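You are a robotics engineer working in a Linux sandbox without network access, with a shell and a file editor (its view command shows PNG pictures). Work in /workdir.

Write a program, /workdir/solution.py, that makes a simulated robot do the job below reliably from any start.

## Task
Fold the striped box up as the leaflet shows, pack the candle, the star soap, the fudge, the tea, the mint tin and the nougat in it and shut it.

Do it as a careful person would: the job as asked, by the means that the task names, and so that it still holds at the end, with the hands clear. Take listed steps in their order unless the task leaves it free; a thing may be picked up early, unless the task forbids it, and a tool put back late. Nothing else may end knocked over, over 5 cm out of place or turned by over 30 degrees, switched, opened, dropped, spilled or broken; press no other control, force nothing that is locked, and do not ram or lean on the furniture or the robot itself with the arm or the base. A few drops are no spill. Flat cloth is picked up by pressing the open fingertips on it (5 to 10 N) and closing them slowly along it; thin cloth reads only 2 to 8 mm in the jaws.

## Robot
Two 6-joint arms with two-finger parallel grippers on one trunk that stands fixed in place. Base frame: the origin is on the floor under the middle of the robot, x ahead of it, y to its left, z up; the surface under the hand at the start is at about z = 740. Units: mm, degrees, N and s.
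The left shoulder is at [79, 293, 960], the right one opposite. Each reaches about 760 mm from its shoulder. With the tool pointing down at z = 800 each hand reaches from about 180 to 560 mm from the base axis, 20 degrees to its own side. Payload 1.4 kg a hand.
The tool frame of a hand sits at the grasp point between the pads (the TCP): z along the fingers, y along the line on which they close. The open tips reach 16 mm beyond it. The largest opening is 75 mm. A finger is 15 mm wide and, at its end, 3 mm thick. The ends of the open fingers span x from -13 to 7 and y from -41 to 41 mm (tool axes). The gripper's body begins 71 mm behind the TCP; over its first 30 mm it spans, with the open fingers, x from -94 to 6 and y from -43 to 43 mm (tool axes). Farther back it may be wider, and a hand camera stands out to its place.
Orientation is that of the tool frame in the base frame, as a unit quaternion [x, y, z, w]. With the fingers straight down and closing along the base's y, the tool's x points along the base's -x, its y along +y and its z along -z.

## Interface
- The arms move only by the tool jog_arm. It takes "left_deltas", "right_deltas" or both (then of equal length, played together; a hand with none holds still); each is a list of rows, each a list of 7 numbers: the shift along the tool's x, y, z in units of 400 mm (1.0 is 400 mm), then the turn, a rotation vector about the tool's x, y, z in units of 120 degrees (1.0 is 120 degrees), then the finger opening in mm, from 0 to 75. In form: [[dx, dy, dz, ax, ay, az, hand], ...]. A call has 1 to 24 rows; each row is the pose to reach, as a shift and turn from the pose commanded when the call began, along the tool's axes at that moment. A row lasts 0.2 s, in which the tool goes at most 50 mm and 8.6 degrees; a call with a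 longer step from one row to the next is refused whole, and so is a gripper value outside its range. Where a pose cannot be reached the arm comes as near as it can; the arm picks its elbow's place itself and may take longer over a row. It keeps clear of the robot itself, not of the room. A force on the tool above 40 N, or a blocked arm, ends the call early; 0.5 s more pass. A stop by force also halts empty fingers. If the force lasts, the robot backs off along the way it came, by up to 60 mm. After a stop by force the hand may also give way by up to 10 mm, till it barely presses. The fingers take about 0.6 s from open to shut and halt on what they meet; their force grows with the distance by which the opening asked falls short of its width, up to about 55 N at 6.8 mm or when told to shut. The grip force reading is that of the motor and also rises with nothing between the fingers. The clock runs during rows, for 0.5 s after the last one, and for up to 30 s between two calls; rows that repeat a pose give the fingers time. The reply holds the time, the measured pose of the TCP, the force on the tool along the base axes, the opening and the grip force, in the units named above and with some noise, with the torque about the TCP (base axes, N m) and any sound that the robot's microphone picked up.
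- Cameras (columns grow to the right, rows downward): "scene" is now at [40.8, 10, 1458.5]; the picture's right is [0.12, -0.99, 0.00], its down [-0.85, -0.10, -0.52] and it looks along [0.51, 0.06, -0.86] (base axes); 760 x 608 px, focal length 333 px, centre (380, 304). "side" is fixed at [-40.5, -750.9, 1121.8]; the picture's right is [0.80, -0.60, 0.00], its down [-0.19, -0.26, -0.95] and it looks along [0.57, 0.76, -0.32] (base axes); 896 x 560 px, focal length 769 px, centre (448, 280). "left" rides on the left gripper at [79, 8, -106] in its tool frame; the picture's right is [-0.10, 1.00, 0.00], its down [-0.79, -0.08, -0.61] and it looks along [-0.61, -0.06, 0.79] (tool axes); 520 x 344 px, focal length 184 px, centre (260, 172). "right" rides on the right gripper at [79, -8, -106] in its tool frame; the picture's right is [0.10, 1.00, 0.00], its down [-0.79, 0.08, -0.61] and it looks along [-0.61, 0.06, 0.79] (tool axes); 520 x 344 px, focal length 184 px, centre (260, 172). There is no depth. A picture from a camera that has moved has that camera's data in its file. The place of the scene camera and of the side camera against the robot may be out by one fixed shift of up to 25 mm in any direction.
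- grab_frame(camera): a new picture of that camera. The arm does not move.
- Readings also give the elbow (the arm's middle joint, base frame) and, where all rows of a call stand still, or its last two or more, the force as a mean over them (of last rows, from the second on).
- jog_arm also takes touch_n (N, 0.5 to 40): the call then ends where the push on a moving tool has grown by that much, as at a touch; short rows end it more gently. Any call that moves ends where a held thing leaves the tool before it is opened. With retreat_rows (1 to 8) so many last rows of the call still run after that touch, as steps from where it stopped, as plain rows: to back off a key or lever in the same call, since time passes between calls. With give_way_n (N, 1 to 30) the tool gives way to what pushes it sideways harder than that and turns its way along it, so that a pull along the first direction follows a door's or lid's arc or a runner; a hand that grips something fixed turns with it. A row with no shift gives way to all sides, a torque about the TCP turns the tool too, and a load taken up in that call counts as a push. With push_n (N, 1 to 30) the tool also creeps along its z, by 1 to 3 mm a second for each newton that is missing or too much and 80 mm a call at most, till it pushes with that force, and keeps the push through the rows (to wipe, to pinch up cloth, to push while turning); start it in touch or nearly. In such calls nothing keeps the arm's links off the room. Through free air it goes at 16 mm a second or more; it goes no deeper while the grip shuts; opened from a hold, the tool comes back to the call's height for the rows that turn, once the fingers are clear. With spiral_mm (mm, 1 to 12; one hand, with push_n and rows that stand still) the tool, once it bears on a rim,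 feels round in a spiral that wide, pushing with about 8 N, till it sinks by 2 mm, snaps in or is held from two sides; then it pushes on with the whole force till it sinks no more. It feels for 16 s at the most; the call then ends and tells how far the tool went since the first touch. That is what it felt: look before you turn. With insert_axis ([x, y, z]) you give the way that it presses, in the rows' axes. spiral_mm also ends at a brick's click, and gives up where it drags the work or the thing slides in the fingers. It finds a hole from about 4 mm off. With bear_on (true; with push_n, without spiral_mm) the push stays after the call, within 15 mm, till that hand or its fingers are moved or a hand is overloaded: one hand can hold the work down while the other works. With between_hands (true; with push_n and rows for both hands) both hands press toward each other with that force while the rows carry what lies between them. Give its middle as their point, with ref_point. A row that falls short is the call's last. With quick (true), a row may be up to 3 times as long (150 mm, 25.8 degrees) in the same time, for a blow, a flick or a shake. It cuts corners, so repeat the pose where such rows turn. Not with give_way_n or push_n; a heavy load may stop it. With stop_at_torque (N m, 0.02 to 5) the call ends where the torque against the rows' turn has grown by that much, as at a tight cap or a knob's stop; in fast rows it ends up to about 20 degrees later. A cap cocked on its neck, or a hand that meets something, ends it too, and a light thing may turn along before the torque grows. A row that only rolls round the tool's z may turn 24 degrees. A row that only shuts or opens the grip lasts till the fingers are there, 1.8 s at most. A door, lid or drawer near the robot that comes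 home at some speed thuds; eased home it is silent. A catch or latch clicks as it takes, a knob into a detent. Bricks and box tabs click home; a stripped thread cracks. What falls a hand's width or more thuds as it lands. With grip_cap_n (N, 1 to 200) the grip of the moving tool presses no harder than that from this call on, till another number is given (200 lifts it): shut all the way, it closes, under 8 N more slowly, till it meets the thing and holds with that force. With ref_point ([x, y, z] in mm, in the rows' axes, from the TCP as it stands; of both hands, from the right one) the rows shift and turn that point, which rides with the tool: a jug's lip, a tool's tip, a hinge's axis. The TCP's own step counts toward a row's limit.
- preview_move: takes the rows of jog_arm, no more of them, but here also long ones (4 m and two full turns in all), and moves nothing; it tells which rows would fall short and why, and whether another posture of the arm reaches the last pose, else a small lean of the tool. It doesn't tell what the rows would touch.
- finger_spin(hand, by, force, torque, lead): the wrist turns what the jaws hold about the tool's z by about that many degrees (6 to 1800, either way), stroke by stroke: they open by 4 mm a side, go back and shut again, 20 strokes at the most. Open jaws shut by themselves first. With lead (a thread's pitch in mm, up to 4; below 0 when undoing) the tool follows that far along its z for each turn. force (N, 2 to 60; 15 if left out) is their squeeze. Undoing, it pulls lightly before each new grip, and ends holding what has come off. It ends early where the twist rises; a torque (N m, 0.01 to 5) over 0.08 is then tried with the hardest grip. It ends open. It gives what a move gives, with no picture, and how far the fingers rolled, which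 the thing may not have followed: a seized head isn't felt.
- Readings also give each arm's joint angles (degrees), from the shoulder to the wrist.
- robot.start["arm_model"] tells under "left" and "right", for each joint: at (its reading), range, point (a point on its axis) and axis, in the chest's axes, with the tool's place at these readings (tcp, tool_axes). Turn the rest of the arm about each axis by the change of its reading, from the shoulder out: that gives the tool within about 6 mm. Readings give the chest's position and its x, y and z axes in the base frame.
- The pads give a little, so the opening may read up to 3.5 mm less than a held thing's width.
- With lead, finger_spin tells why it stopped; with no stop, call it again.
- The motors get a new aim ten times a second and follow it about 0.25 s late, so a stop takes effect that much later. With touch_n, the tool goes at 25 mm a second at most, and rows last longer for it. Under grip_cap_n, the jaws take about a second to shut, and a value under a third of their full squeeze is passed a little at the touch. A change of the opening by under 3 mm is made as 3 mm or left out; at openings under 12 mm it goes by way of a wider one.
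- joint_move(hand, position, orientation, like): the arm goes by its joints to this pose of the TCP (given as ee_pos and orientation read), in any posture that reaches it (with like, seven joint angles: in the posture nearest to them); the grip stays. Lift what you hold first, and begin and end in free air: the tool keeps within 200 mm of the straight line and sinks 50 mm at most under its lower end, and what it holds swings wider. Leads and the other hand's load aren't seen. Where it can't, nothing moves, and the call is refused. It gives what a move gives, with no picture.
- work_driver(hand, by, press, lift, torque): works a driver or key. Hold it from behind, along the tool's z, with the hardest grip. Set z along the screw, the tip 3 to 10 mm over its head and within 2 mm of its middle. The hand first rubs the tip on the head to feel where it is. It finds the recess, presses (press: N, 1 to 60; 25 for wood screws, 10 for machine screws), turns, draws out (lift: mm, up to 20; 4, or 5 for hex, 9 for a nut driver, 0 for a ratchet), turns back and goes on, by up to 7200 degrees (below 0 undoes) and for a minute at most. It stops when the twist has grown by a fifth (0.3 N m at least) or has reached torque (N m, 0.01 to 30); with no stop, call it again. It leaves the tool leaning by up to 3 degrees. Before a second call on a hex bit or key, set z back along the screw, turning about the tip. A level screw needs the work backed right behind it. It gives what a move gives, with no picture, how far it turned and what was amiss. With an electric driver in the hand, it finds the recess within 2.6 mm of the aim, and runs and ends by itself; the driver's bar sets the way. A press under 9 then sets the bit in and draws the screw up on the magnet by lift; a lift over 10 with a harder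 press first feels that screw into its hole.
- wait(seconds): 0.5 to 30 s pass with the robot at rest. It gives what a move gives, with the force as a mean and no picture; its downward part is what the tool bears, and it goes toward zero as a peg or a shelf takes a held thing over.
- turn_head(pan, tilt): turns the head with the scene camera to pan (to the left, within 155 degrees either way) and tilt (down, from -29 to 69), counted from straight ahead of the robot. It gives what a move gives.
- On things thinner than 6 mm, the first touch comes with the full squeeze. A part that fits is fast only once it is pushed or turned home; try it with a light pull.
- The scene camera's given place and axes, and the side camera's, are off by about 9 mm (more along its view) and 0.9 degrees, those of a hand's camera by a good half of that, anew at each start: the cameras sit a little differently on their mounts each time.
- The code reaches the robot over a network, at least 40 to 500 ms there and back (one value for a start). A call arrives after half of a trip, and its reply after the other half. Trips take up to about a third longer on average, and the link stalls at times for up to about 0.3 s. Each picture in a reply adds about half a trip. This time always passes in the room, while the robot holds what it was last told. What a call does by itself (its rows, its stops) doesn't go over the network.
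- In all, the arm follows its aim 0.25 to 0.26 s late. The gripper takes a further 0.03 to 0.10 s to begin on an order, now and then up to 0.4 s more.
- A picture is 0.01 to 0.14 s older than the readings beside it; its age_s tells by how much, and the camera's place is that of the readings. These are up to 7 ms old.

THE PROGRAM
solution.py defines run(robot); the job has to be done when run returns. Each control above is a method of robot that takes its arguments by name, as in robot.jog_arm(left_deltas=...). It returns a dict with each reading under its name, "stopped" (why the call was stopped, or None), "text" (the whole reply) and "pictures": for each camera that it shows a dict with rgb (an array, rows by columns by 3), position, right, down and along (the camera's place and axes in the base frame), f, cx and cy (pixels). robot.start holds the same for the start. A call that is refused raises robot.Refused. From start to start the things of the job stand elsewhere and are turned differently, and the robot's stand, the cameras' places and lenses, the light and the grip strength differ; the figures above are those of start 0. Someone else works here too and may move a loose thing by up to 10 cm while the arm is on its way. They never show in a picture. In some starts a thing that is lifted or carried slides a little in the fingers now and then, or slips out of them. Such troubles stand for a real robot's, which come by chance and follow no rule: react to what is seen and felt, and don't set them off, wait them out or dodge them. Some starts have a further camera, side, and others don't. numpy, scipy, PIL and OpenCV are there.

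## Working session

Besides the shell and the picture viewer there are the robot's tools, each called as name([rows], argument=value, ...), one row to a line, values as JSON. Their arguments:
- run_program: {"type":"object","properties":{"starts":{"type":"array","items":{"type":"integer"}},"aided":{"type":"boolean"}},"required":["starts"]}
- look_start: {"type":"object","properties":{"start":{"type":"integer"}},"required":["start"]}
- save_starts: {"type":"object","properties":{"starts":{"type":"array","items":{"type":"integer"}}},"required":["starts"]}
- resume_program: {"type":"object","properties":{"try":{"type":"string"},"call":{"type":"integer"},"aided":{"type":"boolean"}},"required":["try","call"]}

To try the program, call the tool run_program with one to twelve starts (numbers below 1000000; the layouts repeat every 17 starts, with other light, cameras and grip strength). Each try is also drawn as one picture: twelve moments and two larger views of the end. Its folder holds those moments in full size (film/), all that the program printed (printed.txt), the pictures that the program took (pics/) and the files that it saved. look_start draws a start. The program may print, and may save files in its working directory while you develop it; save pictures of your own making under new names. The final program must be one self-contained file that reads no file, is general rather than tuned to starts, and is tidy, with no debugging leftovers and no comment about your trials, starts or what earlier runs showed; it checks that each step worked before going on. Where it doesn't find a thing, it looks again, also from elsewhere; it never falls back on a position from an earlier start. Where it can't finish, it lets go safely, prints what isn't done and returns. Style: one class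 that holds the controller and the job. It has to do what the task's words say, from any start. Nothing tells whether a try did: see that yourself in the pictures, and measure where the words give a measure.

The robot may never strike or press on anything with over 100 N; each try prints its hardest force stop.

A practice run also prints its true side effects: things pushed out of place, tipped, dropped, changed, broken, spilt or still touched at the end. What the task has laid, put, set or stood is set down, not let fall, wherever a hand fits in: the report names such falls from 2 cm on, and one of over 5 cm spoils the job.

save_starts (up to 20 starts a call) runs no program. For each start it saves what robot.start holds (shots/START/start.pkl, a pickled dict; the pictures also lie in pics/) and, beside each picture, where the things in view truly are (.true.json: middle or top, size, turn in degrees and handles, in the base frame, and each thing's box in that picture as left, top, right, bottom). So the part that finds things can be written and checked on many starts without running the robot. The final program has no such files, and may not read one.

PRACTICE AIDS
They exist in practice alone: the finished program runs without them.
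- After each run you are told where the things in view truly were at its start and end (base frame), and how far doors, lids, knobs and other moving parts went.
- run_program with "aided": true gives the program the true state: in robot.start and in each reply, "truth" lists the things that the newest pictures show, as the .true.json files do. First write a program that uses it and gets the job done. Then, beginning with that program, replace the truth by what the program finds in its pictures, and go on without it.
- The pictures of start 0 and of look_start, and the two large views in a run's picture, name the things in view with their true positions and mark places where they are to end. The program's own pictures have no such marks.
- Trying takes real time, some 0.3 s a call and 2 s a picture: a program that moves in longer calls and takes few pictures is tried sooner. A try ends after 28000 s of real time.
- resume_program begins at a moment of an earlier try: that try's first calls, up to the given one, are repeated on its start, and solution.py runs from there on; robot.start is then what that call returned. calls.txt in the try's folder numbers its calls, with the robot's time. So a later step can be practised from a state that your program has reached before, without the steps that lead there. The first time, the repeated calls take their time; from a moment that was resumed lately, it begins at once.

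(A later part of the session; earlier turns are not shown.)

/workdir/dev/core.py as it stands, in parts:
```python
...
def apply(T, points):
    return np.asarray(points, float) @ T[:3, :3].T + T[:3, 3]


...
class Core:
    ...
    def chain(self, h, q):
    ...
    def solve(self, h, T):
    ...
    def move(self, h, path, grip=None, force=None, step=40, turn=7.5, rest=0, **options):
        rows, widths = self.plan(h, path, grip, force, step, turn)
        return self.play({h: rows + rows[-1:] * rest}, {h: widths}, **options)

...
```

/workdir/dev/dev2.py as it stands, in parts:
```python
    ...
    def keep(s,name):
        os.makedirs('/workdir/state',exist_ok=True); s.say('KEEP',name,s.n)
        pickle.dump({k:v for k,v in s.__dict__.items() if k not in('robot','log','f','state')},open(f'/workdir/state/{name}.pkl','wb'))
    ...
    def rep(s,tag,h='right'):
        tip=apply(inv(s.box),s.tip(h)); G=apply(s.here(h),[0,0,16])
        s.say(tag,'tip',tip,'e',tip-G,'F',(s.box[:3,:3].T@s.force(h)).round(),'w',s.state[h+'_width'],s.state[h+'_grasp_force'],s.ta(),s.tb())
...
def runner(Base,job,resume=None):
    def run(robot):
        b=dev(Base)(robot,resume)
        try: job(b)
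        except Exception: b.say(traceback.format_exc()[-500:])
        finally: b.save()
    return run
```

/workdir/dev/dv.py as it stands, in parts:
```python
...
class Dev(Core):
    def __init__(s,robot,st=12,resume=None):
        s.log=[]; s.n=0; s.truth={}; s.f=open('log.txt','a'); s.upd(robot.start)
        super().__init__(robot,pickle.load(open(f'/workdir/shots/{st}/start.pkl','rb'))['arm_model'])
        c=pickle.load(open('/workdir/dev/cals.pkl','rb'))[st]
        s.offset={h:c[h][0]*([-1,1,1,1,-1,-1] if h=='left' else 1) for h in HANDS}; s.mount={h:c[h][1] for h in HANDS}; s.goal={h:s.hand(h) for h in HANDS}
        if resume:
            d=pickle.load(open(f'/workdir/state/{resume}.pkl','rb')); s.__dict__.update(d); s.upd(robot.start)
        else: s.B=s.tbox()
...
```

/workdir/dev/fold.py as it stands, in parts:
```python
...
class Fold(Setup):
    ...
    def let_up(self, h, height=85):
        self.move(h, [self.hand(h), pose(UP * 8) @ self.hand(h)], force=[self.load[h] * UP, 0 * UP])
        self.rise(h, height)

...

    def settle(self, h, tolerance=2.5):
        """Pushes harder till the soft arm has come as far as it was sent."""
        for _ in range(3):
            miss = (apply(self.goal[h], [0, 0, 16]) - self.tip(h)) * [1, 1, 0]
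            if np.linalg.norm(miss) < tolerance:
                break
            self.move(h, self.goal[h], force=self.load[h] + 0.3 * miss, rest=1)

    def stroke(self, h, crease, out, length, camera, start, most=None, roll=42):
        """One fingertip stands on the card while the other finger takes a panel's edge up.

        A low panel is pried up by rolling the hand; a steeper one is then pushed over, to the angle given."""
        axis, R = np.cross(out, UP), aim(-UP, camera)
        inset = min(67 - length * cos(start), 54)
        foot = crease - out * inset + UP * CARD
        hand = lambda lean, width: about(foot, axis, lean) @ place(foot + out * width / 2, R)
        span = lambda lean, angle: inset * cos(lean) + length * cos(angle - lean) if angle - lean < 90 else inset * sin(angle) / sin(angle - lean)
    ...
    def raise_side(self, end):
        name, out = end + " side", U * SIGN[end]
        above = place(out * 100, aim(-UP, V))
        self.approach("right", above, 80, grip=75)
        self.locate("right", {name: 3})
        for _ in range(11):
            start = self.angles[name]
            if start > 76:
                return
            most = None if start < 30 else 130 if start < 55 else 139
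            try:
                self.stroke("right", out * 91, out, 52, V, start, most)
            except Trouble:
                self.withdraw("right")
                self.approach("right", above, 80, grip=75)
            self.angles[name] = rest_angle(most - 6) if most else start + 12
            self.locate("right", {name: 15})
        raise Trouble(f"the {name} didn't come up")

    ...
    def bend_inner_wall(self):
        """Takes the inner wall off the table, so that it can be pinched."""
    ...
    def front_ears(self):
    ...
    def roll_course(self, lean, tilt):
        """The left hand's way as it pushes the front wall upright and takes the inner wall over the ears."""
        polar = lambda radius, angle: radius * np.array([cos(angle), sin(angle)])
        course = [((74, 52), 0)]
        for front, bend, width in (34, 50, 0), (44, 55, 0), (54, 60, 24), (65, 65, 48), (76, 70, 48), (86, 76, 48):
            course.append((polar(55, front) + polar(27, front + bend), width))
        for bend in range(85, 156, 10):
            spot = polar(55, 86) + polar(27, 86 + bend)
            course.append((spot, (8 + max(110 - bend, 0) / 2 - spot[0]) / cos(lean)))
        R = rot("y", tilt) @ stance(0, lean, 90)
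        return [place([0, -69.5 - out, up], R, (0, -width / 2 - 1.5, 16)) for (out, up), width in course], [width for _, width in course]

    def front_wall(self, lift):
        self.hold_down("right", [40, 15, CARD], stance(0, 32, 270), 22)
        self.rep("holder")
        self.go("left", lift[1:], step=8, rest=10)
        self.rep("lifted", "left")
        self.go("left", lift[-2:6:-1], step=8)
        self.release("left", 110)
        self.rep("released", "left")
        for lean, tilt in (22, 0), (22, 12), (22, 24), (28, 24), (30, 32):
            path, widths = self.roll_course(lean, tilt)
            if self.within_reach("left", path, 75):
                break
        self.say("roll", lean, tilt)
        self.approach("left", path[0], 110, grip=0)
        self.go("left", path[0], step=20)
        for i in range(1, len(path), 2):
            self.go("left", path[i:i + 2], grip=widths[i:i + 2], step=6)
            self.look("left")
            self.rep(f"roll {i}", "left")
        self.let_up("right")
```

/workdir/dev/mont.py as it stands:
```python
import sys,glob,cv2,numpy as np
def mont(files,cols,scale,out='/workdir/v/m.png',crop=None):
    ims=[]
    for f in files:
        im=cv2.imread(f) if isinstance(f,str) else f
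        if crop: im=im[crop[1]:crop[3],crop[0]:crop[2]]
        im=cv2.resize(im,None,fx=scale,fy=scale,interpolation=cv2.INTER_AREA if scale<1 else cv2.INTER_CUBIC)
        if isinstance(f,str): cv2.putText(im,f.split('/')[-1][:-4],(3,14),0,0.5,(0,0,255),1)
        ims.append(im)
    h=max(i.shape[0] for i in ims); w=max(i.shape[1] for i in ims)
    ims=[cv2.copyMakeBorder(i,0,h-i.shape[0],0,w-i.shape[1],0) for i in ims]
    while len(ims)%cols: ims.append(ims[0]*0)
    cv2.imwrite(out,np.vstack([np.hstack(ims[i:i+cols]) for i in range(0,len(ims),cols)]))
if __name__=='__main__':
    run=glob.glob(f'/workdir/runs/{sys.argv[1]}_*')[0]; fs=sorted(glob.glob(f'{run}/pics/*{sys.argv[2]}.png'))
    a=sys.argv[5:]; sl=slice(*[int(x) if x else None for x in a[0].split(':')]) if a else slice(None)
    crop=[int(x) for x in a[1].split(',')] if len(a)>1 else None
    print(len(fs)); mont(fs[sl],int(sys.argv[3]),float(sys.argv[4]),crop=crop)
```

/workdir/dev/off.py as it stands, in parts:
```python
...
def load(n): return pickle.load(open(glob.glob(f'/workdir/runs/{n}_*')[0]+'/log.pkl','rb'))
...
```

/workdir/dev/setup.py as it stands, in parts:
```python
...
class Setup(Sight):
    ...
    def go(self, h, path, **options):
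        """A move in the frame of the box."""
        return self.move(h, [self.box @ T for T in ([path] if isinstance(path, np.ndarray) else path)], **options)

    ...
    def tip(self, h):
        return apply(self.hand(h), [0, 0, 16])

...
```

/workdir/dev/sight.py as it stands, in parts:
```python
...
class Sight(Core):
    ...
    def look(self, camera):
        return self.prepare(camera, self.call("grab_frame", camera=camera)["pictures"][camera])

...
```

View /workdir/v/m.png

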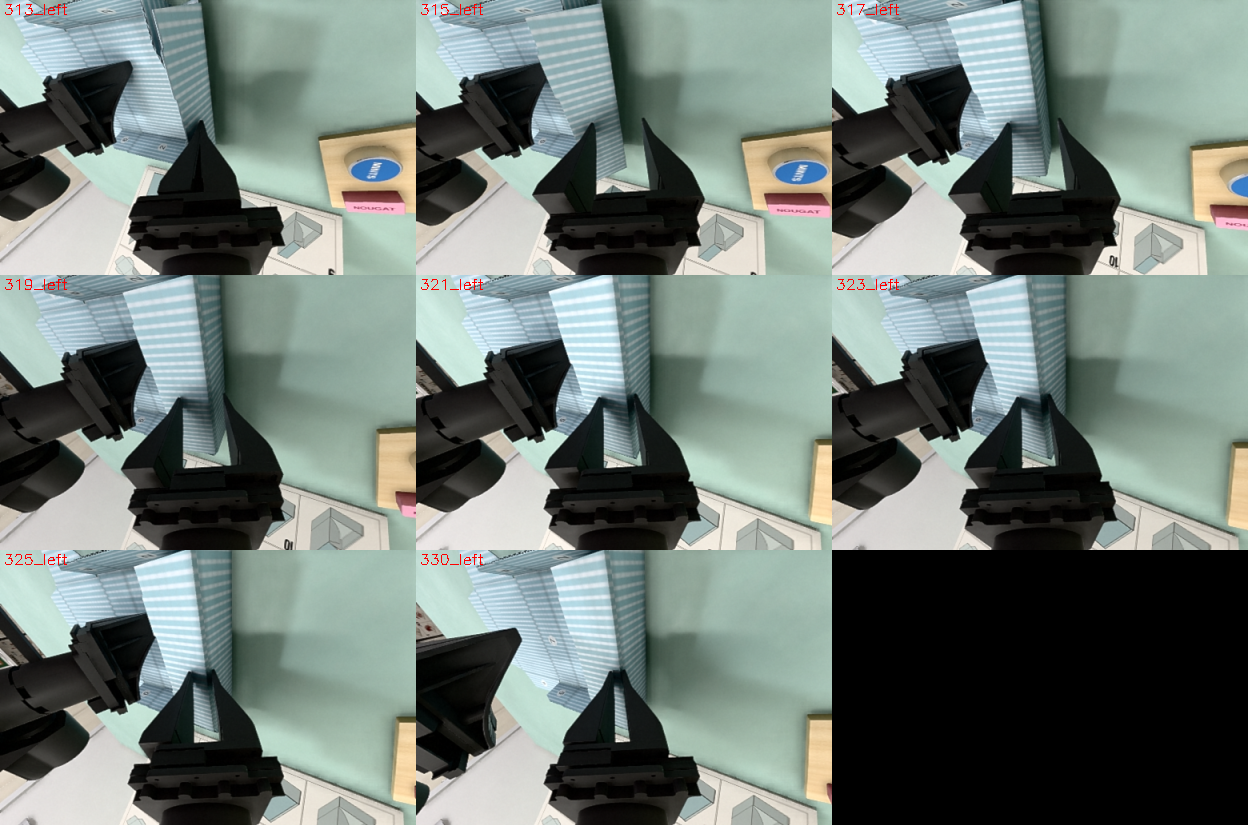

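```bash
cd /workdir; python3 - <<'EOF_PY'
s=open('dev/fold.py').read()
a=s.index("    def settle("); b=s.index("    def stroke(")
s=s[:a]+'''    def follow(self, h, path, grips=None, pushes=None, limit=12):
        """Goes along poses in the box's frame, pushing harder wherever the soft arm has been held back."""
        extra = np.zeros(3)
        for i, T in enumerate(path):
            push = self.box[:3, :3] @ pushes[i] if pushes else 0
            self.go(h, T, grip=grips and grips[i:i + 1], force=push + extra, step=7)
            _, points, axes = self.chain(h, self.solve(h, self.goal[h]))
            goal = apply(self.goal[h], [0, 0, 16])
            levers = np.cross(axes, goal - points)
            give = levers.T @ (levers / STIFFNESS[:, None]) / 1000
            extra = extra + 0.6 * np.linalg.solve(give + 0.5 * np.eye(3), goal - self.tip(h))
            extra *= min(1, limit / np.linalg.norm(extra))
            self.rep(f"follow {i} {self.box[:3, :3].T @ self.load[h]}", h)

'''+s[b:]
s=s.replace("if start > 76:","if start > 81:").replace("130 if start < 55 else 139","130 if start < 55 else 148")
s=s.replace("(8 + max(110 - bend, 0) / 2 - spot[0]) / cos(lean)","(np.interp(bend, (115, 140), (19, 8)) - spot[0]) / cos(lean)")
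s=s.replace('''        course = [((74, 52), 0)]
''','''        course, slopes = [((74, 52), 0)], [90]
''')
s=s.replace('''polar(27, front + bend), width))
''','''polar(27, front + bend), width))
            slopes.append(front + bend)
''')
s=s.replace('''/ cos(lean)))
''','''/ cos(lean)))
            slopes.append(86 + bend)
''')
s=s.replace('''for (out, up), width in course], [width for _, width in course]''','''for (out, up), width in course], [width for _, width in course], [
            np.array([0, sin(slope), cos(slope)]) * np.interp(slope, (90, 160), (0, 3.5)) for slope in slopes]''')
s=s.replace("path, widths = self.roll_course","path, widths, pushes = self.roll_course")
a=s.index("        for i in range(1, len(path), 2):"); b=s.index('        self.let_up("right")')
s=s[:a]+'''        self.follow("left", path[1:], widths[1:], pushes[1:])
        self.look("left")
'''+s[b:]
open('dev/fold.py','w').write(s)
EOF_PY
cat > solution.py <<'EOF_S'
import sys; sys.path.insert(0,'/workdir/dev')
from dev2 import *
from fold import *
def job(b):
    b.raise_side('far'); b.raise_side('near'); b.keep('c')
    b.bend_inner_wall(); b.keep('d'); b.lift=b.front_ears(); b.keep('e'); b.front_wall(b.lift); b.keep('f')
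    b.move('left',b.goal['left'],grip=0,rest=5,grip_cap_n=30); b.look('left'); b.look('scene'); b.rep('squeezed','left')
run=runner(Fold,job,'a')
EOF_S
```

```text
(no output)
```

resume_program(try="runs/021_start12", call=76, aided=true)

```text
start 12: the program ran to its end; ended at 604 s after 215 calls; force stops 0; side effects: treats front is still touched; treats inner is still touched; picture: runs/037_start12/film.png
truly, at the start (base frame, mm): striped box middle [349.0, -190.0, 741.0], turned 172.0 degrees; candle middle [415.0, 219.0, 759.0], turned 26.0 degrees; striped box inside top [349.0, -192.0, 742.0], turned 172.0 degrees; star soap middle [479.0, 247.0, 758.0], turned 13.0 degrees; fudge middle [444.0, 144.0, 758.0], turned 109.0 degrees; tea middle [509.0, 170.0, 759.0], turned 28.0 degrees; mint tin middle [474.0, 70.0, 758.0], turned 10.0 degrees; nougat middle [539.0, 96.0, 758.0], turned 116.0 degrees; striped box front wall middle [363.0, -96.0, 741.0], turned to -0.0 degrees (shut 90.0, open 0.0); striped box wall top middle [367.0, -68.0, 741.0], turned to -0.0 degrees (shut 90.0, open 0.0); striped box inner wall middle [371.0, -40.0, 741.0], turned to -0.0 degrees (shut 90.0, open 0.0); striped box right front ear middle [248.0, -78.0, 741.0], turned to -0.0 degrees (shut 90.0, open 0.0); striped box right side middle [233.0, -173.0, 741.0], turned to -0.0 degrees (shut 90.0, open 0.0); treats board middle [477.0, 157.0, 744.0], turned 22.0 degrees; striped box left front ear middle [479.0, -112.0, 741.0], turned to -0.0 degrees (shut 90.0, open 0.0); striped box left side middle [465.0, -207.0, 741.0], turned to -0.0 degrees (shut 90.0, open 0.0)
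truly, at the end (base frame, mm): striped box middle [385.0, -210.0, 741.0], turned 178.0 degrees; candle middle [415.0, 219.0, 759.0], turned 26.0 degrees; striped box inside top [385.0, -211.0, 742.0], turned 178.0 degrees; star soap middle [479.0, 247.0, 758.0], turned 13.0 degrees; fudge middle [444.0, 144.0, 758.0], turned 109.0 degrees; tea middle [509.0, 170.0, 759.0], turned 28.0 degrees; mint tin middle [474.0, 70.0, 758.0], turned 10.0 degrees; nougat middle [539.0, 96.0, 758.0], turned 116.0 degrees; striped box wall top middle [388.0, -141.0, 795.0], turned to -2.1 degrees (shut 90.0, open 0.0); striped box inner wall middle [387.0, -164.0, 788.0], turned to 114.4 degrees (shut 90.0, open 0.0); striped box front wall middle [388.0, -140.0, 767.0], turned to 90.7 degrees (shut 90.0, open 0.0); striped box left front ear middle [452.0, -147.0, 769.0], turned to 94.2 degrees (shut 90.0, open 0.0); striped box right front ear middle [325.0, -149.0, 766.0], turned to 108.3 degrees (shut 90.0, open 0.0); striped box right side middle [295.0, -206.0, 767.0], turned to 91.7 degrees (shut 90.0, open 0.0); striped box right back ear middle [291.0, -301.0, 767.0], turned to -0.2 degrees (shut 90.0, open 0.0); striped box left side middle [478.0, -213.0, 767.0], turned to 85.8 degrees (shut 90.0, open 0.0)
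truly, parts that move: striped box front wall turns from 90 (shut) to 0 (open) degrees: -0 at the start, -0.2 to 92.7 on the way, 90.7 at the end; striped box wall top turns from 90 (shut) to 0 (open) degrees: -0 at the start, -2.1 to 12.3 on the way, -2.1 at the end; striped box inner wall turns from 90 (shut) to 0 (open) degrees: -0 at the start, -0.2 to 114.4 on the way, 114.4 at the end; striped box right front ear turns from 90 (shut) to 0 (open) degrees: -0 at the start, -6.9 to 137.6 on the way, 108.3 at the end; striped box right side turns from 90 (shut) to 0 (open) degrees: -0 at the start, -0 to 141.1 on the way, 91.7 at the end; striped box left front ear turns from 90 (shut) to 0 (open) degrees: -0 at the start, -17.1 to 138.6 on the way, 94.2 at the end; striped box left side turns from 90 (shut) to 0 (open) degrees: -0 at the start, -0 to 145.5 on the way, 85.8 at the end; striped box back wall turns from 90 (shut) to 0 (open) degrees: -0 at the start, -1.1 to 0.2 on the way, 0.1 at the end
```

```bash
cd /workdir; grep -v -e closed -e light -e rolled -e pinched runs/037_start12/log.txt | cut -c1-200; python3 dev/mont.py 037 left 3 0.8 -2: 2>&1 | tail -1
```

```text
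80 228s   see right 0.99 128 [-1.2 -0.8  0.5] -0.0 fs 0>-1~2(0)
89 242s   see right 0.99 123 [-1.9  0.8  0.9] -0.1 fs 11>12~3(12)
97 256s   see right 1.00 122 [ 6.9 -1.   0.8] 0.7 fs 24>24~2(24)
105 270s   see right 1.00 115 [ 8.  -2.2  0.8] 0.8 fs 36>35~2(36)
112 282s shut 20 tip [-70.9  -1.    7.5] e [ 3.  -1.  -2.3] F [ 0. -1. 14.] w 19.8 0.0 fs=130 [381 -194 0 y179 t0]
115 287s   see right 0.97 103 [0.4 1.  0.7] 0.1 fs 72>68~2(68)
122 302s shut 26 tip [-51.2  -1.4  10.1] e [ 2.2 -1.4 -1.4] F [-2.  0. 10.] w 24.8 1.4 ffe=-17 fs=146 fbe=-17 [380 -194 0 y179 t0]
125 307s   see right 0.96 104 [ 0.4 -0.6  0.6] -0.2 fs 84>80~2(82)
132 323s shut 30 tip [-46.2  -1.3  11.1] e [ 1.8 -1.3 -2.2] F [-3.  1.  9.] w 27.4 1.3 ffe=-16 fs=145 fbe=-16 [379 -194 0 y179 t0]
135 327s   see right 0.90 96 [ 2.5 -2.6  0.6] 0.5 fs 84>83~2(85)
138 331s   see right 0.93 115 [ 0.  -1.2 -0.6] -0.4 ns 0>-2~2(0)
148 347s   see right 0.87 92 [ 0.   0.2 -0.8] 0.7 ns 10>12~3(13)
157 362s   see right 0.92 90 [-7.2 -0.3 -0.5] -0.2 ns 24>26~3(24)
166 376s   see right 0.90 81 [-9.6  2.1 -0.4] -0.8 ns 38>35~3(32)
173 389s shut 20 tip [77.6 -1.6  9.4] e [ 3.6 -1.6 -1.8] F [ 5. -0. 10.] w 18.7 0.1 ns=124 ffe=-4 fs=84 fbe=-4 [392 -194 0 y179 t0]
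176 393s   see right 0.86 86 [1.7 0.4 0.1] 0.0 ns 72>65~2(62)
183 408s shut 25 tip [56.6 -0.2 11.4] e [ 1.4 -0.2 -1.1] F [ 2.  0. 11.] w 24.8 1.2 nfe=-7 ns=141 ffe=-4 fs=84 nbe=-7 fbe=-4 [391 -194 0 y179 t0]
186 412s   see right 0.91 93 [1.7 0.1 0.2] 0.1 ns 84>81~1(79)
186 412s KEEP c 186
190 419s   see right 0.95 104 [ 0.5 -1.1 -0.1] 0.2 inner 0>1~2(-0)
200 436s   see right 0.89 75 [-0.5  2.   0.3] -0.2 inner 15>10~3(6)
206 447s    # ['stopped in row 14 (right hand): the held thing left the tool; the commanded pose is now the measured one']
210 452s   see right 0.91 70 [-1.1 11.3 -0.3] 0.5 inner 24>19~2(17)
218 466s   see right 0.40 67 [-2.2  0.7 -0.4] -0.4 inner 33>40~3(38)
224 477s shut 31 tip [  44.9 -111.4    6.4] e [ 4.9  4.2 -1.4] F [-1. -0. 25.] w 29.2 0.1 top=11 inner=94 ns=79 ffe=-4 fs=84 fbe=-4 [391 -206 0 y179 t0]
227 481s   see right 0.96 82 [ 0.3 -1.2  0.1] -0.4 inner 48>50~2(48)
227 481s KEEP d 227
237 511s twisted tip [ 68.4 -38.4  32.8] e [ 0.5  2.1 -3. ] F [-2. -2.  1.] w 1.4 25.4 front=2 top=2 inner=51 nfe=138 ns=89 ffe=-4 fs=84 fbe=-4 [389 -209 1 y177 t1]
242 517s   see right 0.91 109 [ 0.8  2.4 -0.1] -0.9 nfe 82>82~15(79) ns 81>81~8(78)
255 551s twisted tip [-62.6 -34.   32.8] e [ 0.8  1.2 -3. ] F [-2. -1. -0.] w 1.4 25.1 top=2 inner=52 nfe=78 ns=78 ffe=139 fs=90 fbe=-4 [385 -211 1 y178 t1]
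260 557s   see right 0.86 86 [0.7 2.  0.6] -0.3 ffe 82>81~3(79) fs 83>85~1(83)
260 557s KEEP e 260
264 565s holder tip [41.4 22.5  0.4] e [ 1.4  7.5 -3.1] F [-3.  0. 21.] w 0.0 41.0 top=2 inner=53 nfe=78 ns=78 ffe=79 fs=83 fbe=-4 [386 -210 0 y178 t0]
265 570s lifted tip [ 68.5 -90.9  83.2] e [-0.8 -1.5 -2.5] F [ 2. -5. -3.] w 1.8 10.9 front=63 inner=31 nfe=82 ns=76 ffe=79 fs=80 fbe=-4 [386 -210 0 y178 t0]
269 576s released tip [  80.5 -127.2  106.3] e [-0.  -0.2 -3.7] F [-0. -0. -1.] w 19.8 0.0 front=31 inner=43 nfe=79 ns=76 ffe=79 fs=80 fbe=-4 [386 -210 0 y178 t0]
269 576s roll 22 0
272 581s follow 0 [0. 0. 0.] tip [  -2.4 -118.6   55.9] e [-2.4  0.7 -1.2] F [-1. -0.  0.] w 0.0 45.2 front=34 inner=49 nfe=79 ns=76 ffe=79 fs=80 fbe=-4 [386 -210 0 y178 t0]
273 582s follow 1 [0.4 0.1 0.5] tip [  -1.5 -104.8   64.1] e [-1.5  1.4 -0.2] F [ 4. -5.  0.] w 0.0 45.3 front=45 top=2 inner=53 nfe=79 ns=76 ffe=79 fs=80 fbe=-4 [386 -210 0 y178 t0]
274 584s follow 2 [0.6 0.4 0.4] tip [  -1.3 -101.2   63.3] e [-1.3  2.2 -0.8] F [ 3. -4.  1.] w 23.8 0.0 front=54 top=4 inner=62 nfe=79 ns=76 ffe=80 fs=80 fbe=-4 [386 -210 0 y178 t0]
275 585s follow 3 [0.8 0.2 0.2] tip [ -0.3 -98.7  60.8] e [-0.3  0.3 -0.2] F [-1. -1.  2.] w 47.9 0.1 front=62 top=5 inner=68 nfe=81 ns=75 ffe=82 fs=80 fbe=-4 [386 -210 0 y178 t0]
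276 586s follow 4 [ 0.8  0.1 -0.7] tip [ -0.3 -84.   58.2] e [-0.3  0.1 -0.7] F [ 5. -7.  0.] w 47.9 0.2 front=72 top=6 inner=73 nfe=84 ns=74 ffe=85 fs=80 fbe=-4 [386 -210 0 y178 t0]
277 588s follow 5 [ 0.9 -0.5 -1.4] tip [ -0.5 -70.1  53.8] e [-0.5  1.2  0.1] F [ 3. -4.  3.] w 47.9 0.7 front=84 top=7 inner=76 nfe=100 ns=75 ffe=91 fs=80 fbe=-4 [385 -210 0 y178 t0]
278 589s follow 6 [ 0.9 -1.3 -1.4] tip [ -0.5 -66.5  52.6] e [-0.5  2.5  2.6] F [ 3. -4.  4.] w 45.0 0.8 front=86 top=7 inner=76 nfe=104 ns=76 ffe=95 fs=80 fbe=-4 [385 -210 0 y178 t0]
279 590s follow 7 [ 1.  -2.1 -2. ] tip [ -1.6 -65.1  49.8] e [-1.6  3.7  4.5] F [-2.  1.  7.] w 45.4 1.7 front=89 top=7 inner=77 nfe=109 ns=77 ffe=100 fs=80 fbe=-4 [385 -210 0 y178 t0]
280 591s follow 8 [ 1.2 -2.9 -3.1] tip [ -1.4 -61.7  46.2] e [-1.4  7.4  5.5] F [-4.  3. 10.] w 45.4 2.6 front=93 top=8 inner=78 nfe=115 ns=80 ffe=105 fs=80 fbe=-4 [385 -210 0 y178 t0]
281 592s follow 9 [ 1.4 -4.4 -3.8] tip [ -1.2 -62.4  43.2] e [-1.2  7.3  6.7] F [-3.  3. 14.] w 42.8 3.6 front=92 top=9 inner=83 nfe=116 ns=83 ffe=102 fs=80 fbe=-4 [385 -210 0 y178 t0]
282 593s follow 10 [ 1.6 -5.6 -4.9] tip [ -0.6 -60.7  42.7] e [-0.6  7.9  9.1] F [ 1. -1. 14.] w 37.4 3.5 front=92 top=9 inner=84 nfe=116 ns=83 ffe=102 fs=80 fbe=-4 [385 -210 0 y178 t0]
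283 595s follow 11 [ 1.6 -6.6 -6.8] tip [ -1.  -58.3  42.3] e [-1.   9.4 11.1] F [ 1.  1. 17.] w 29.5 6.5 front=91 top=9 inner=86 nfe=116 ns=84 ffe=99 fs=80 fbe=-4 [385 -210 0 y178 t0]
284 596s follow 12 [ 1.7 -7.6 -9.1] tip [  0.6 -60.7  40.5] e [ 0.6  7.6 11.5] F [-1.  1. 23.] w 26.3 21.3 front=91 inner=97 nfe=115 ns=85 ffe=98 fs=80 fbe=-4 [385 -210 0 y178 t0]
285 598s follow 13 [  1.6  -7.9 -11.7] tip [  1.4 -64.7  36.9] e [1.4 5.6 9.7] F [ 2. -0. 26.] w 19.8 15.2 front=90 top=4 inner=106 nfe=110 ns=92 ffe=90 fs=80 fbe=-4 [385 -210 0 y178 t0]
288 601s KEEP f 288
291 603s squeezed tip [ -0.2 -58.4  43.2] e [-0.2 11.9 16. ] F [ 0. -3. 13.] w 18.4 27.7 front=91 top=-2 inner=114 nfe=108 ns=92 ffe=94 fs=86 fbe=-4 [385 -210 0 y178 t0]
2
```

```bash
cd /workdir; wc -l dev/*.py; cat dev/core.py
```

```text
   26 dev/cal0.py
   27 dev/cal1.py
   31 dev/cal2.py
   57 dev/cal3.py
   61 dev/cal4.py
  243 dev/core.py
   44 dev/dev2.py
   46 dev/dv.py
  247 dev/fold.py
  110 dev/lib.py
   84 dev/model.py
   18 dev/mont.py
   23 dev/off.py
  213 dev/setup.py
  306 dev/sight.py
 1536 total
import re
from contextlib import suppress

import cv2
import numpy as np
from scipy.spatial.transform import Rotation

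HANDS = ("left", "right")
DOWN = np.diag([-1.0, 1.0, -1.0])
JOINTS = [0, 1, 3, 4, 5, 6]
STIFFNESS = np.array([220.0, 350.0, 190.0, 22.0, 14.0, 11.0])
SAG = np.array([0.0, 0.08, 0.03, 0.55, 0.9, 0.0])


def pose(p=(0, 0, 0), R=None):
    T = np.eye(4)
    T[:3, 3] = p
    if R is not None:
        T[:3, :3] = R
    return T


def unit(v):
    v = np.asarray(v, float)
    return v / np.linalg.norm(v, axis=-1, keepdims=True)


def rot(axis, degrees):
    axis = np.eye(3)["xyz".index(axis)] if isinstance(axis, str) else unit(axis)
    return cv2.Rodrigues(axis * np.radians(degrees))[0]


def rotvec(R):
    return np.degrees(Rotation.from_matrix(R).as_rotvec())


def inv(T):
    return pose(-T[:3, :3].T @ T[:3, 3], T[:3, :3].T)


def apply(T, points):
    return np.asarray(points, float) @ T[:3, :3].T + T[:3, 3]


def about(point, axis, degrees):
    R = rot(axis, degrees)
    return pose(np.asarray(point, float) - R @ point, R)


def twist(x):
    return pose(x[:3], cv2.Rodrigues(np.radians(np.asarray(x[3:6], float)))[0])


def blend(A, B, share):
    turn = Rotation.from_matrix(A[:3, :3].T @ B[:3, :3]).as_rotvec() * share
    return pose(A[:3, 3] + share * (B[:3, 3] - A[:3, 3]), A[:3, :3] @ cv2.Rodrigues(turn)[0])


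def steps(A, B, shift, turn):
    D = inv(A) @ B
    return int(np.ceil(max(np.linalg.norm(D[:3, 3]) / shift, np.linalg.norm(rotvec(D[:3, :3])) / turn, 0.01)))


def aim(fingers, camera):
    z = unit(fingers)
    x = unit(np.asarray(camera, float) - z * (z @ camera))
    return np.c_[x, np.cross(z, x), z]


def place(point, R, tip=(0, 0, 16)):
    return pose(np.asarray(point, float) - R @ np.asarray(tip, float), R)


def sin(degrees):
    return np.sin(np.radians(degrees))


def cos(degrees):
    return np.cos(np.radians(degrees))


class Trouble(Exception):
    pass


class Core:
    def __init__(self, robot, model=None):
        self.robot = robot
        self.state = robot.start
        model = model or robot.start["arm_model"]
        self.arm = {h: self.read_arm(model[h], robot.start["chest position"]) for h in HANDS}
        self.offset = {h: np.zeros(6) for h in HANDS}
        self.sent = {h: self.reading(h) for h in HANDS}
        self.grip = {h: 75.0 for h in HANDS}
        self.load = {h: np.zeros(3) for h in HANDS}
        self.goal = {h: self.hand(h) for h in HANDS}

    @staticmethod
    def read_arm(model, chest):
        at = np.array(model["at"])[JOINTS]
        p = np.array(model["point"])[JOINTS] + [0, 0, round(chest[2], -1)]
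        axes = unit(np.array(model["axis"])[JOINTS])
        wrist = p[5] + axes[5] * ((p[4] - p[5]) @ axes[5])
        out = unit(np.r_[p[3, :2] - p[0, :2], 0])
        fore = p[3] - p[2]
        tcp = np.array(model["tcp"]) + [0, 0, round(chest[2], -1)]
        return dict(base=np.r_[p[0, :2], p[1, 2]], shoulder=(p[1] - p[0]) @ out,
                    upper=np.linalg.norm(p[2] - p[1]), fore=np.linalg.norm(fore),
                    kink=np.degrees(np.arctan2(fore @ out, fore[2])) - at[1] - at[2],
                    neck=np.linalg.norm(wrist - p[3]), wrist=np.array(model["tool_axes"]) @ (wrist - tcp),
                    range=np.array(model["range"])[JOINTS])

    def chain(self, h, q):
        a = self.arm[h]
        out, left, up = np.array([cos(q[0]), sin(q[0]), 0]), np.array([-sin(q[0]), cos(q[0]), 0]), np.array([0, 0, 1.0])
        lean = lambda angle: sin(angle) * out + cos(angle) * up
        pitch = q[1] + q[2] + q[3]
        shoulder = a["base"] + a["shoulder"] * out
        elbow = shoulder + a["upper"] * lean(q[1])
        knuckle = elbow + a["fore"] * lean(q[1] + q[2] + a["kink"])
        wrist = knuckle + a["neck"] * lean(pitch)
        z = lean(pitch) * sin(q[4]) + left * cos(q[4])
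        x = lean(pitch + 90) * cos(q[5]) + np.cross(z, lean(pitch + 90)) * sin(q[5])
        R = np.c_[x, np.cross(z, x), z]
        return (pose(wrist - R @ a["wrist"], R), np.array([a["base"], shoulder, elbow, knuckle, wrist, wrist]),
                np.array([up, left, left, left, lean(pitch + 90), z]))

    def solve(self, h, T):
        a = self.arm[h]
        w = apply(T, a["wrist"]) - a["base"]
        turn = np.degrees(np.arctan2(w[1], w[0]))
        out, left = np.array([cos(turn), sin(turn), 0]), np.array([-sin(turn), cos(turn), 0])
        x, z = T[:3, 0], T[:3, 2]
        pitch = np.degrees(np.arctan2(z @ out, z[2])) % 360
        r, s = w @ out - a["shoulder"] - a["neck"] * sin(pitch), w[2] - a["neck"] * cos(pitch)
        c = (r * r + s * s - a["upper"] ** 2 - a["fore"] ** 2) / (2 * a["upper"] * a["fore"])
        bend = np.degrees(np.arccos(np.clip(c, -1, 1))) - 100 * max(c - 0.94, 0) * 10
        lift = np.degrees(np.arctan2(r, s) - np.arctan2(a["fore"] * sin(bend), a["upper"] + a["fore"] * cos(bend)))
        e = cos(pitch) * out - sin(pitch) * np.array([0, 0, 1.0])
        roll = np.degrees(np.arctan2(x @ np.cross(z, e), x @ e))
        elbow = bend - a["kink"]
        return np.array([turn, lift, elbow, pitch - lift - elbow, np.degrees(np.arccos(np.clip(z @ left, -1, 1))), roll])

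    def margin(self, h, q):
        limits = self.arm[h]["range"]
        return min(np.minimum(q - limits[:, 0], limits[:, 1] - q).min(), q[2] + self.arm[h]["kink"] - 20)

    def torques(self, h, q, force):
        T, points, axes = self.chain(h, q)
        masses = [(1, points[1:3].mean(0), 1.3), (2, points[2:4].mean(0), 1.0), (4, points[4], 0.85), (5, apply(T, [-40, 0, -90]), 0.65)]
        weight = sum(np.where(np.arange(6) <= j, (np.cross(c - points, [0, 0, -9.8 * m]) * axes).sum(1), 0) for j, c, m in masses)
        return weight / 1000, (np.cross(apply(T, [0, 0, 16]) - points, force) * axes).sum(1) / 1000

    def true_pose(self, h, read, offset=None):
        q = self.solve(h, read)
        return self.chain(h, q + (self.offset[h] if offset is None else offset) + SAG * self.torques(h, q, np.zeros(3))[0])[0]

    def command(self, h, T, force):
        q = self.solve(h, T)
        weight, push = self.torques(h, q, force)
        q = q - self.offset[h] - SAG * weight + np.degrees(push / STIFFNESS)
        return self.chain(h, q)[0], q

    def reading(self, h):
        return pose(self.state[h + "_ee_pos"], Rotation.from_quat(self.state[h + "_orientation"]).as_matrix())

    def hand(self, h):
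        return self.true_pose(h, self.reading(h))

    def force(self, h):
        return np.array(self.state.get(h + "_mean force", self.state[h + "_wrist_force"]))

    def call(self, name, **args):
        reply = getattr(self.robot, name)(**args)
        if "t" in reply:
            self.state = reply
        return reply

    def play(self, rows, grips=None, carrying=False, **options):
        """Runs lists of commanded poses, one list a hand. Raises Trouble where they are cut short."""
        count = max(map(len, rows.values()))
        fill = lambda items: list(items) + list(items[-1:]) * (count - len(items))
        todo = {h: list(zip(fill(poses), fill((grips or {}).get(h) or [self.grip[h]]))) for h, poses in rows.items()}
        while any(todo.values()):
            gap, args = max(steps(self.sent[h], todo[h][0][0], 49, 8.5) for h in rows), {}
            for h in rows:
                T, width = todo[h][0]
                todo[h] = [(blend(self.sent[h], T, k / gap), width) for k in range(1, gap)] + todo[h]
                deltas = [(inv(self.sent[h]) @ T, width) for T, width in todo[h][:24]]
                args[h + "_deltas"] = [[*map(float, D[:3, 3] / 400), *map(float, rotvec(D[:3, :3]) / 120), float(np.clip(w, 0, 75))] for D, w in deltas]
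            reply = self.call("jog_arm", **args, **options)
            why = reply["stopped"] or next((line for line in reply["text"].splitlines() if "out of reach" in line or "blocked" in line), None)
            done = 24
            for h in rows:
                T, self.grip[h] = todo[h][:24][-1]
                self.sent[h] = self.reading(h) if why else T
            if why and "held thing left" in why and not carrying:
                done = min(int(re.search(r"row (\d+)", reply["text"]).group(1)), len(todo[h])) - 1
            elif why:
                for h in rows:
                    self.sync(h)
                    self.goal[h], self.load[h], self.grip[h] = self.true_pose(h, self.sent[h]), np.zeros(3), self.state[h + "_width"]
                raise Trouble(why)
            todo = {h: left[done:] for h, left in todo.items()}
        return reply

    def plan(self, h, path, grip=None, force=None, step=40, turn=7.5):
        """Rows through true poses in straight lines; grip and force (the push, base axes) hold for the end or for each pose."""
        path = [path] if isinstance(path, np.ndarray) and path.ndim == 2 else list(path)
        force = np.zeros(3) if force is None else np.asarray(force, float)
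        forces = force if force.ndim == 2 else np.linspace(self.load[h], force, len(path) + 1)[1:]
        gradual = np.ndim(grip) > 0
        grips = grip if gradual else [self.grip[h] if grip is None else grip] * len(path)
        rows, widths = [self.sent[h]], []
        last, push, width = self.goal[h], self.load[h], self.grip[h]
        for T, next_push, next_width in zip(path, forces, grips):
            count = steps(last, T, step, turn)
            for share in np.arange(1, count + 1) / count:
                C, q = self.command(h, blend(last, T, share), push + share * (next_push - push))
                if self.margin(h, q) < 0.5:
                    raise Trouble(f"the {h} hand can't reach {T[:3, 3].round()} {q.round()}")
                parts = steps(rows[-1], C, 48, 8.4)
                rows += [blend(rows[-1], C, k / parts) for k in range(1, parts + 1)]
                widths += [width + share * (next_width - width) if gradual else next_width] * parts
            last, push, width = T, next_push, next_width
        self.goal[h], self.load[h] = last, push
        return rows[1:], widths

    def move(self, h, path, grip=None, force=None, step=40, turn=7.5, rest=0, **options):
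        rows, widths = self.plan(h, path, grip, force, step, turn)
        return self.play({h: rows + rows[-1:] * rest}, {h: widths}, **options)

    def swing(self, h, T, grip=None, rest=1):
        """Takes a hand to a true pose by its joints."""
        start, end = self.solve(h, self.goal[h]), self.solve(h, T)
        n = int(abs(end - start).max() / 6) + 1
        return self.move(h, [self.chain(h, start + (end - start) * i / n)[0] for i in range(1, n + 1)], grip, step=47, turn=8.3, rest=rest)

    def sync(self, h):
        """Makes the robot's commanded pose the one that the program keeps."""
        T = self.sent[h]
        with suppress(self.robot.Refused):
            self.call("joint_move", hand=h, position=T[:3, 3].tolist(), orientation=Rotation.from_matrix(T[:3, :3]).as_quat().tolist())
```

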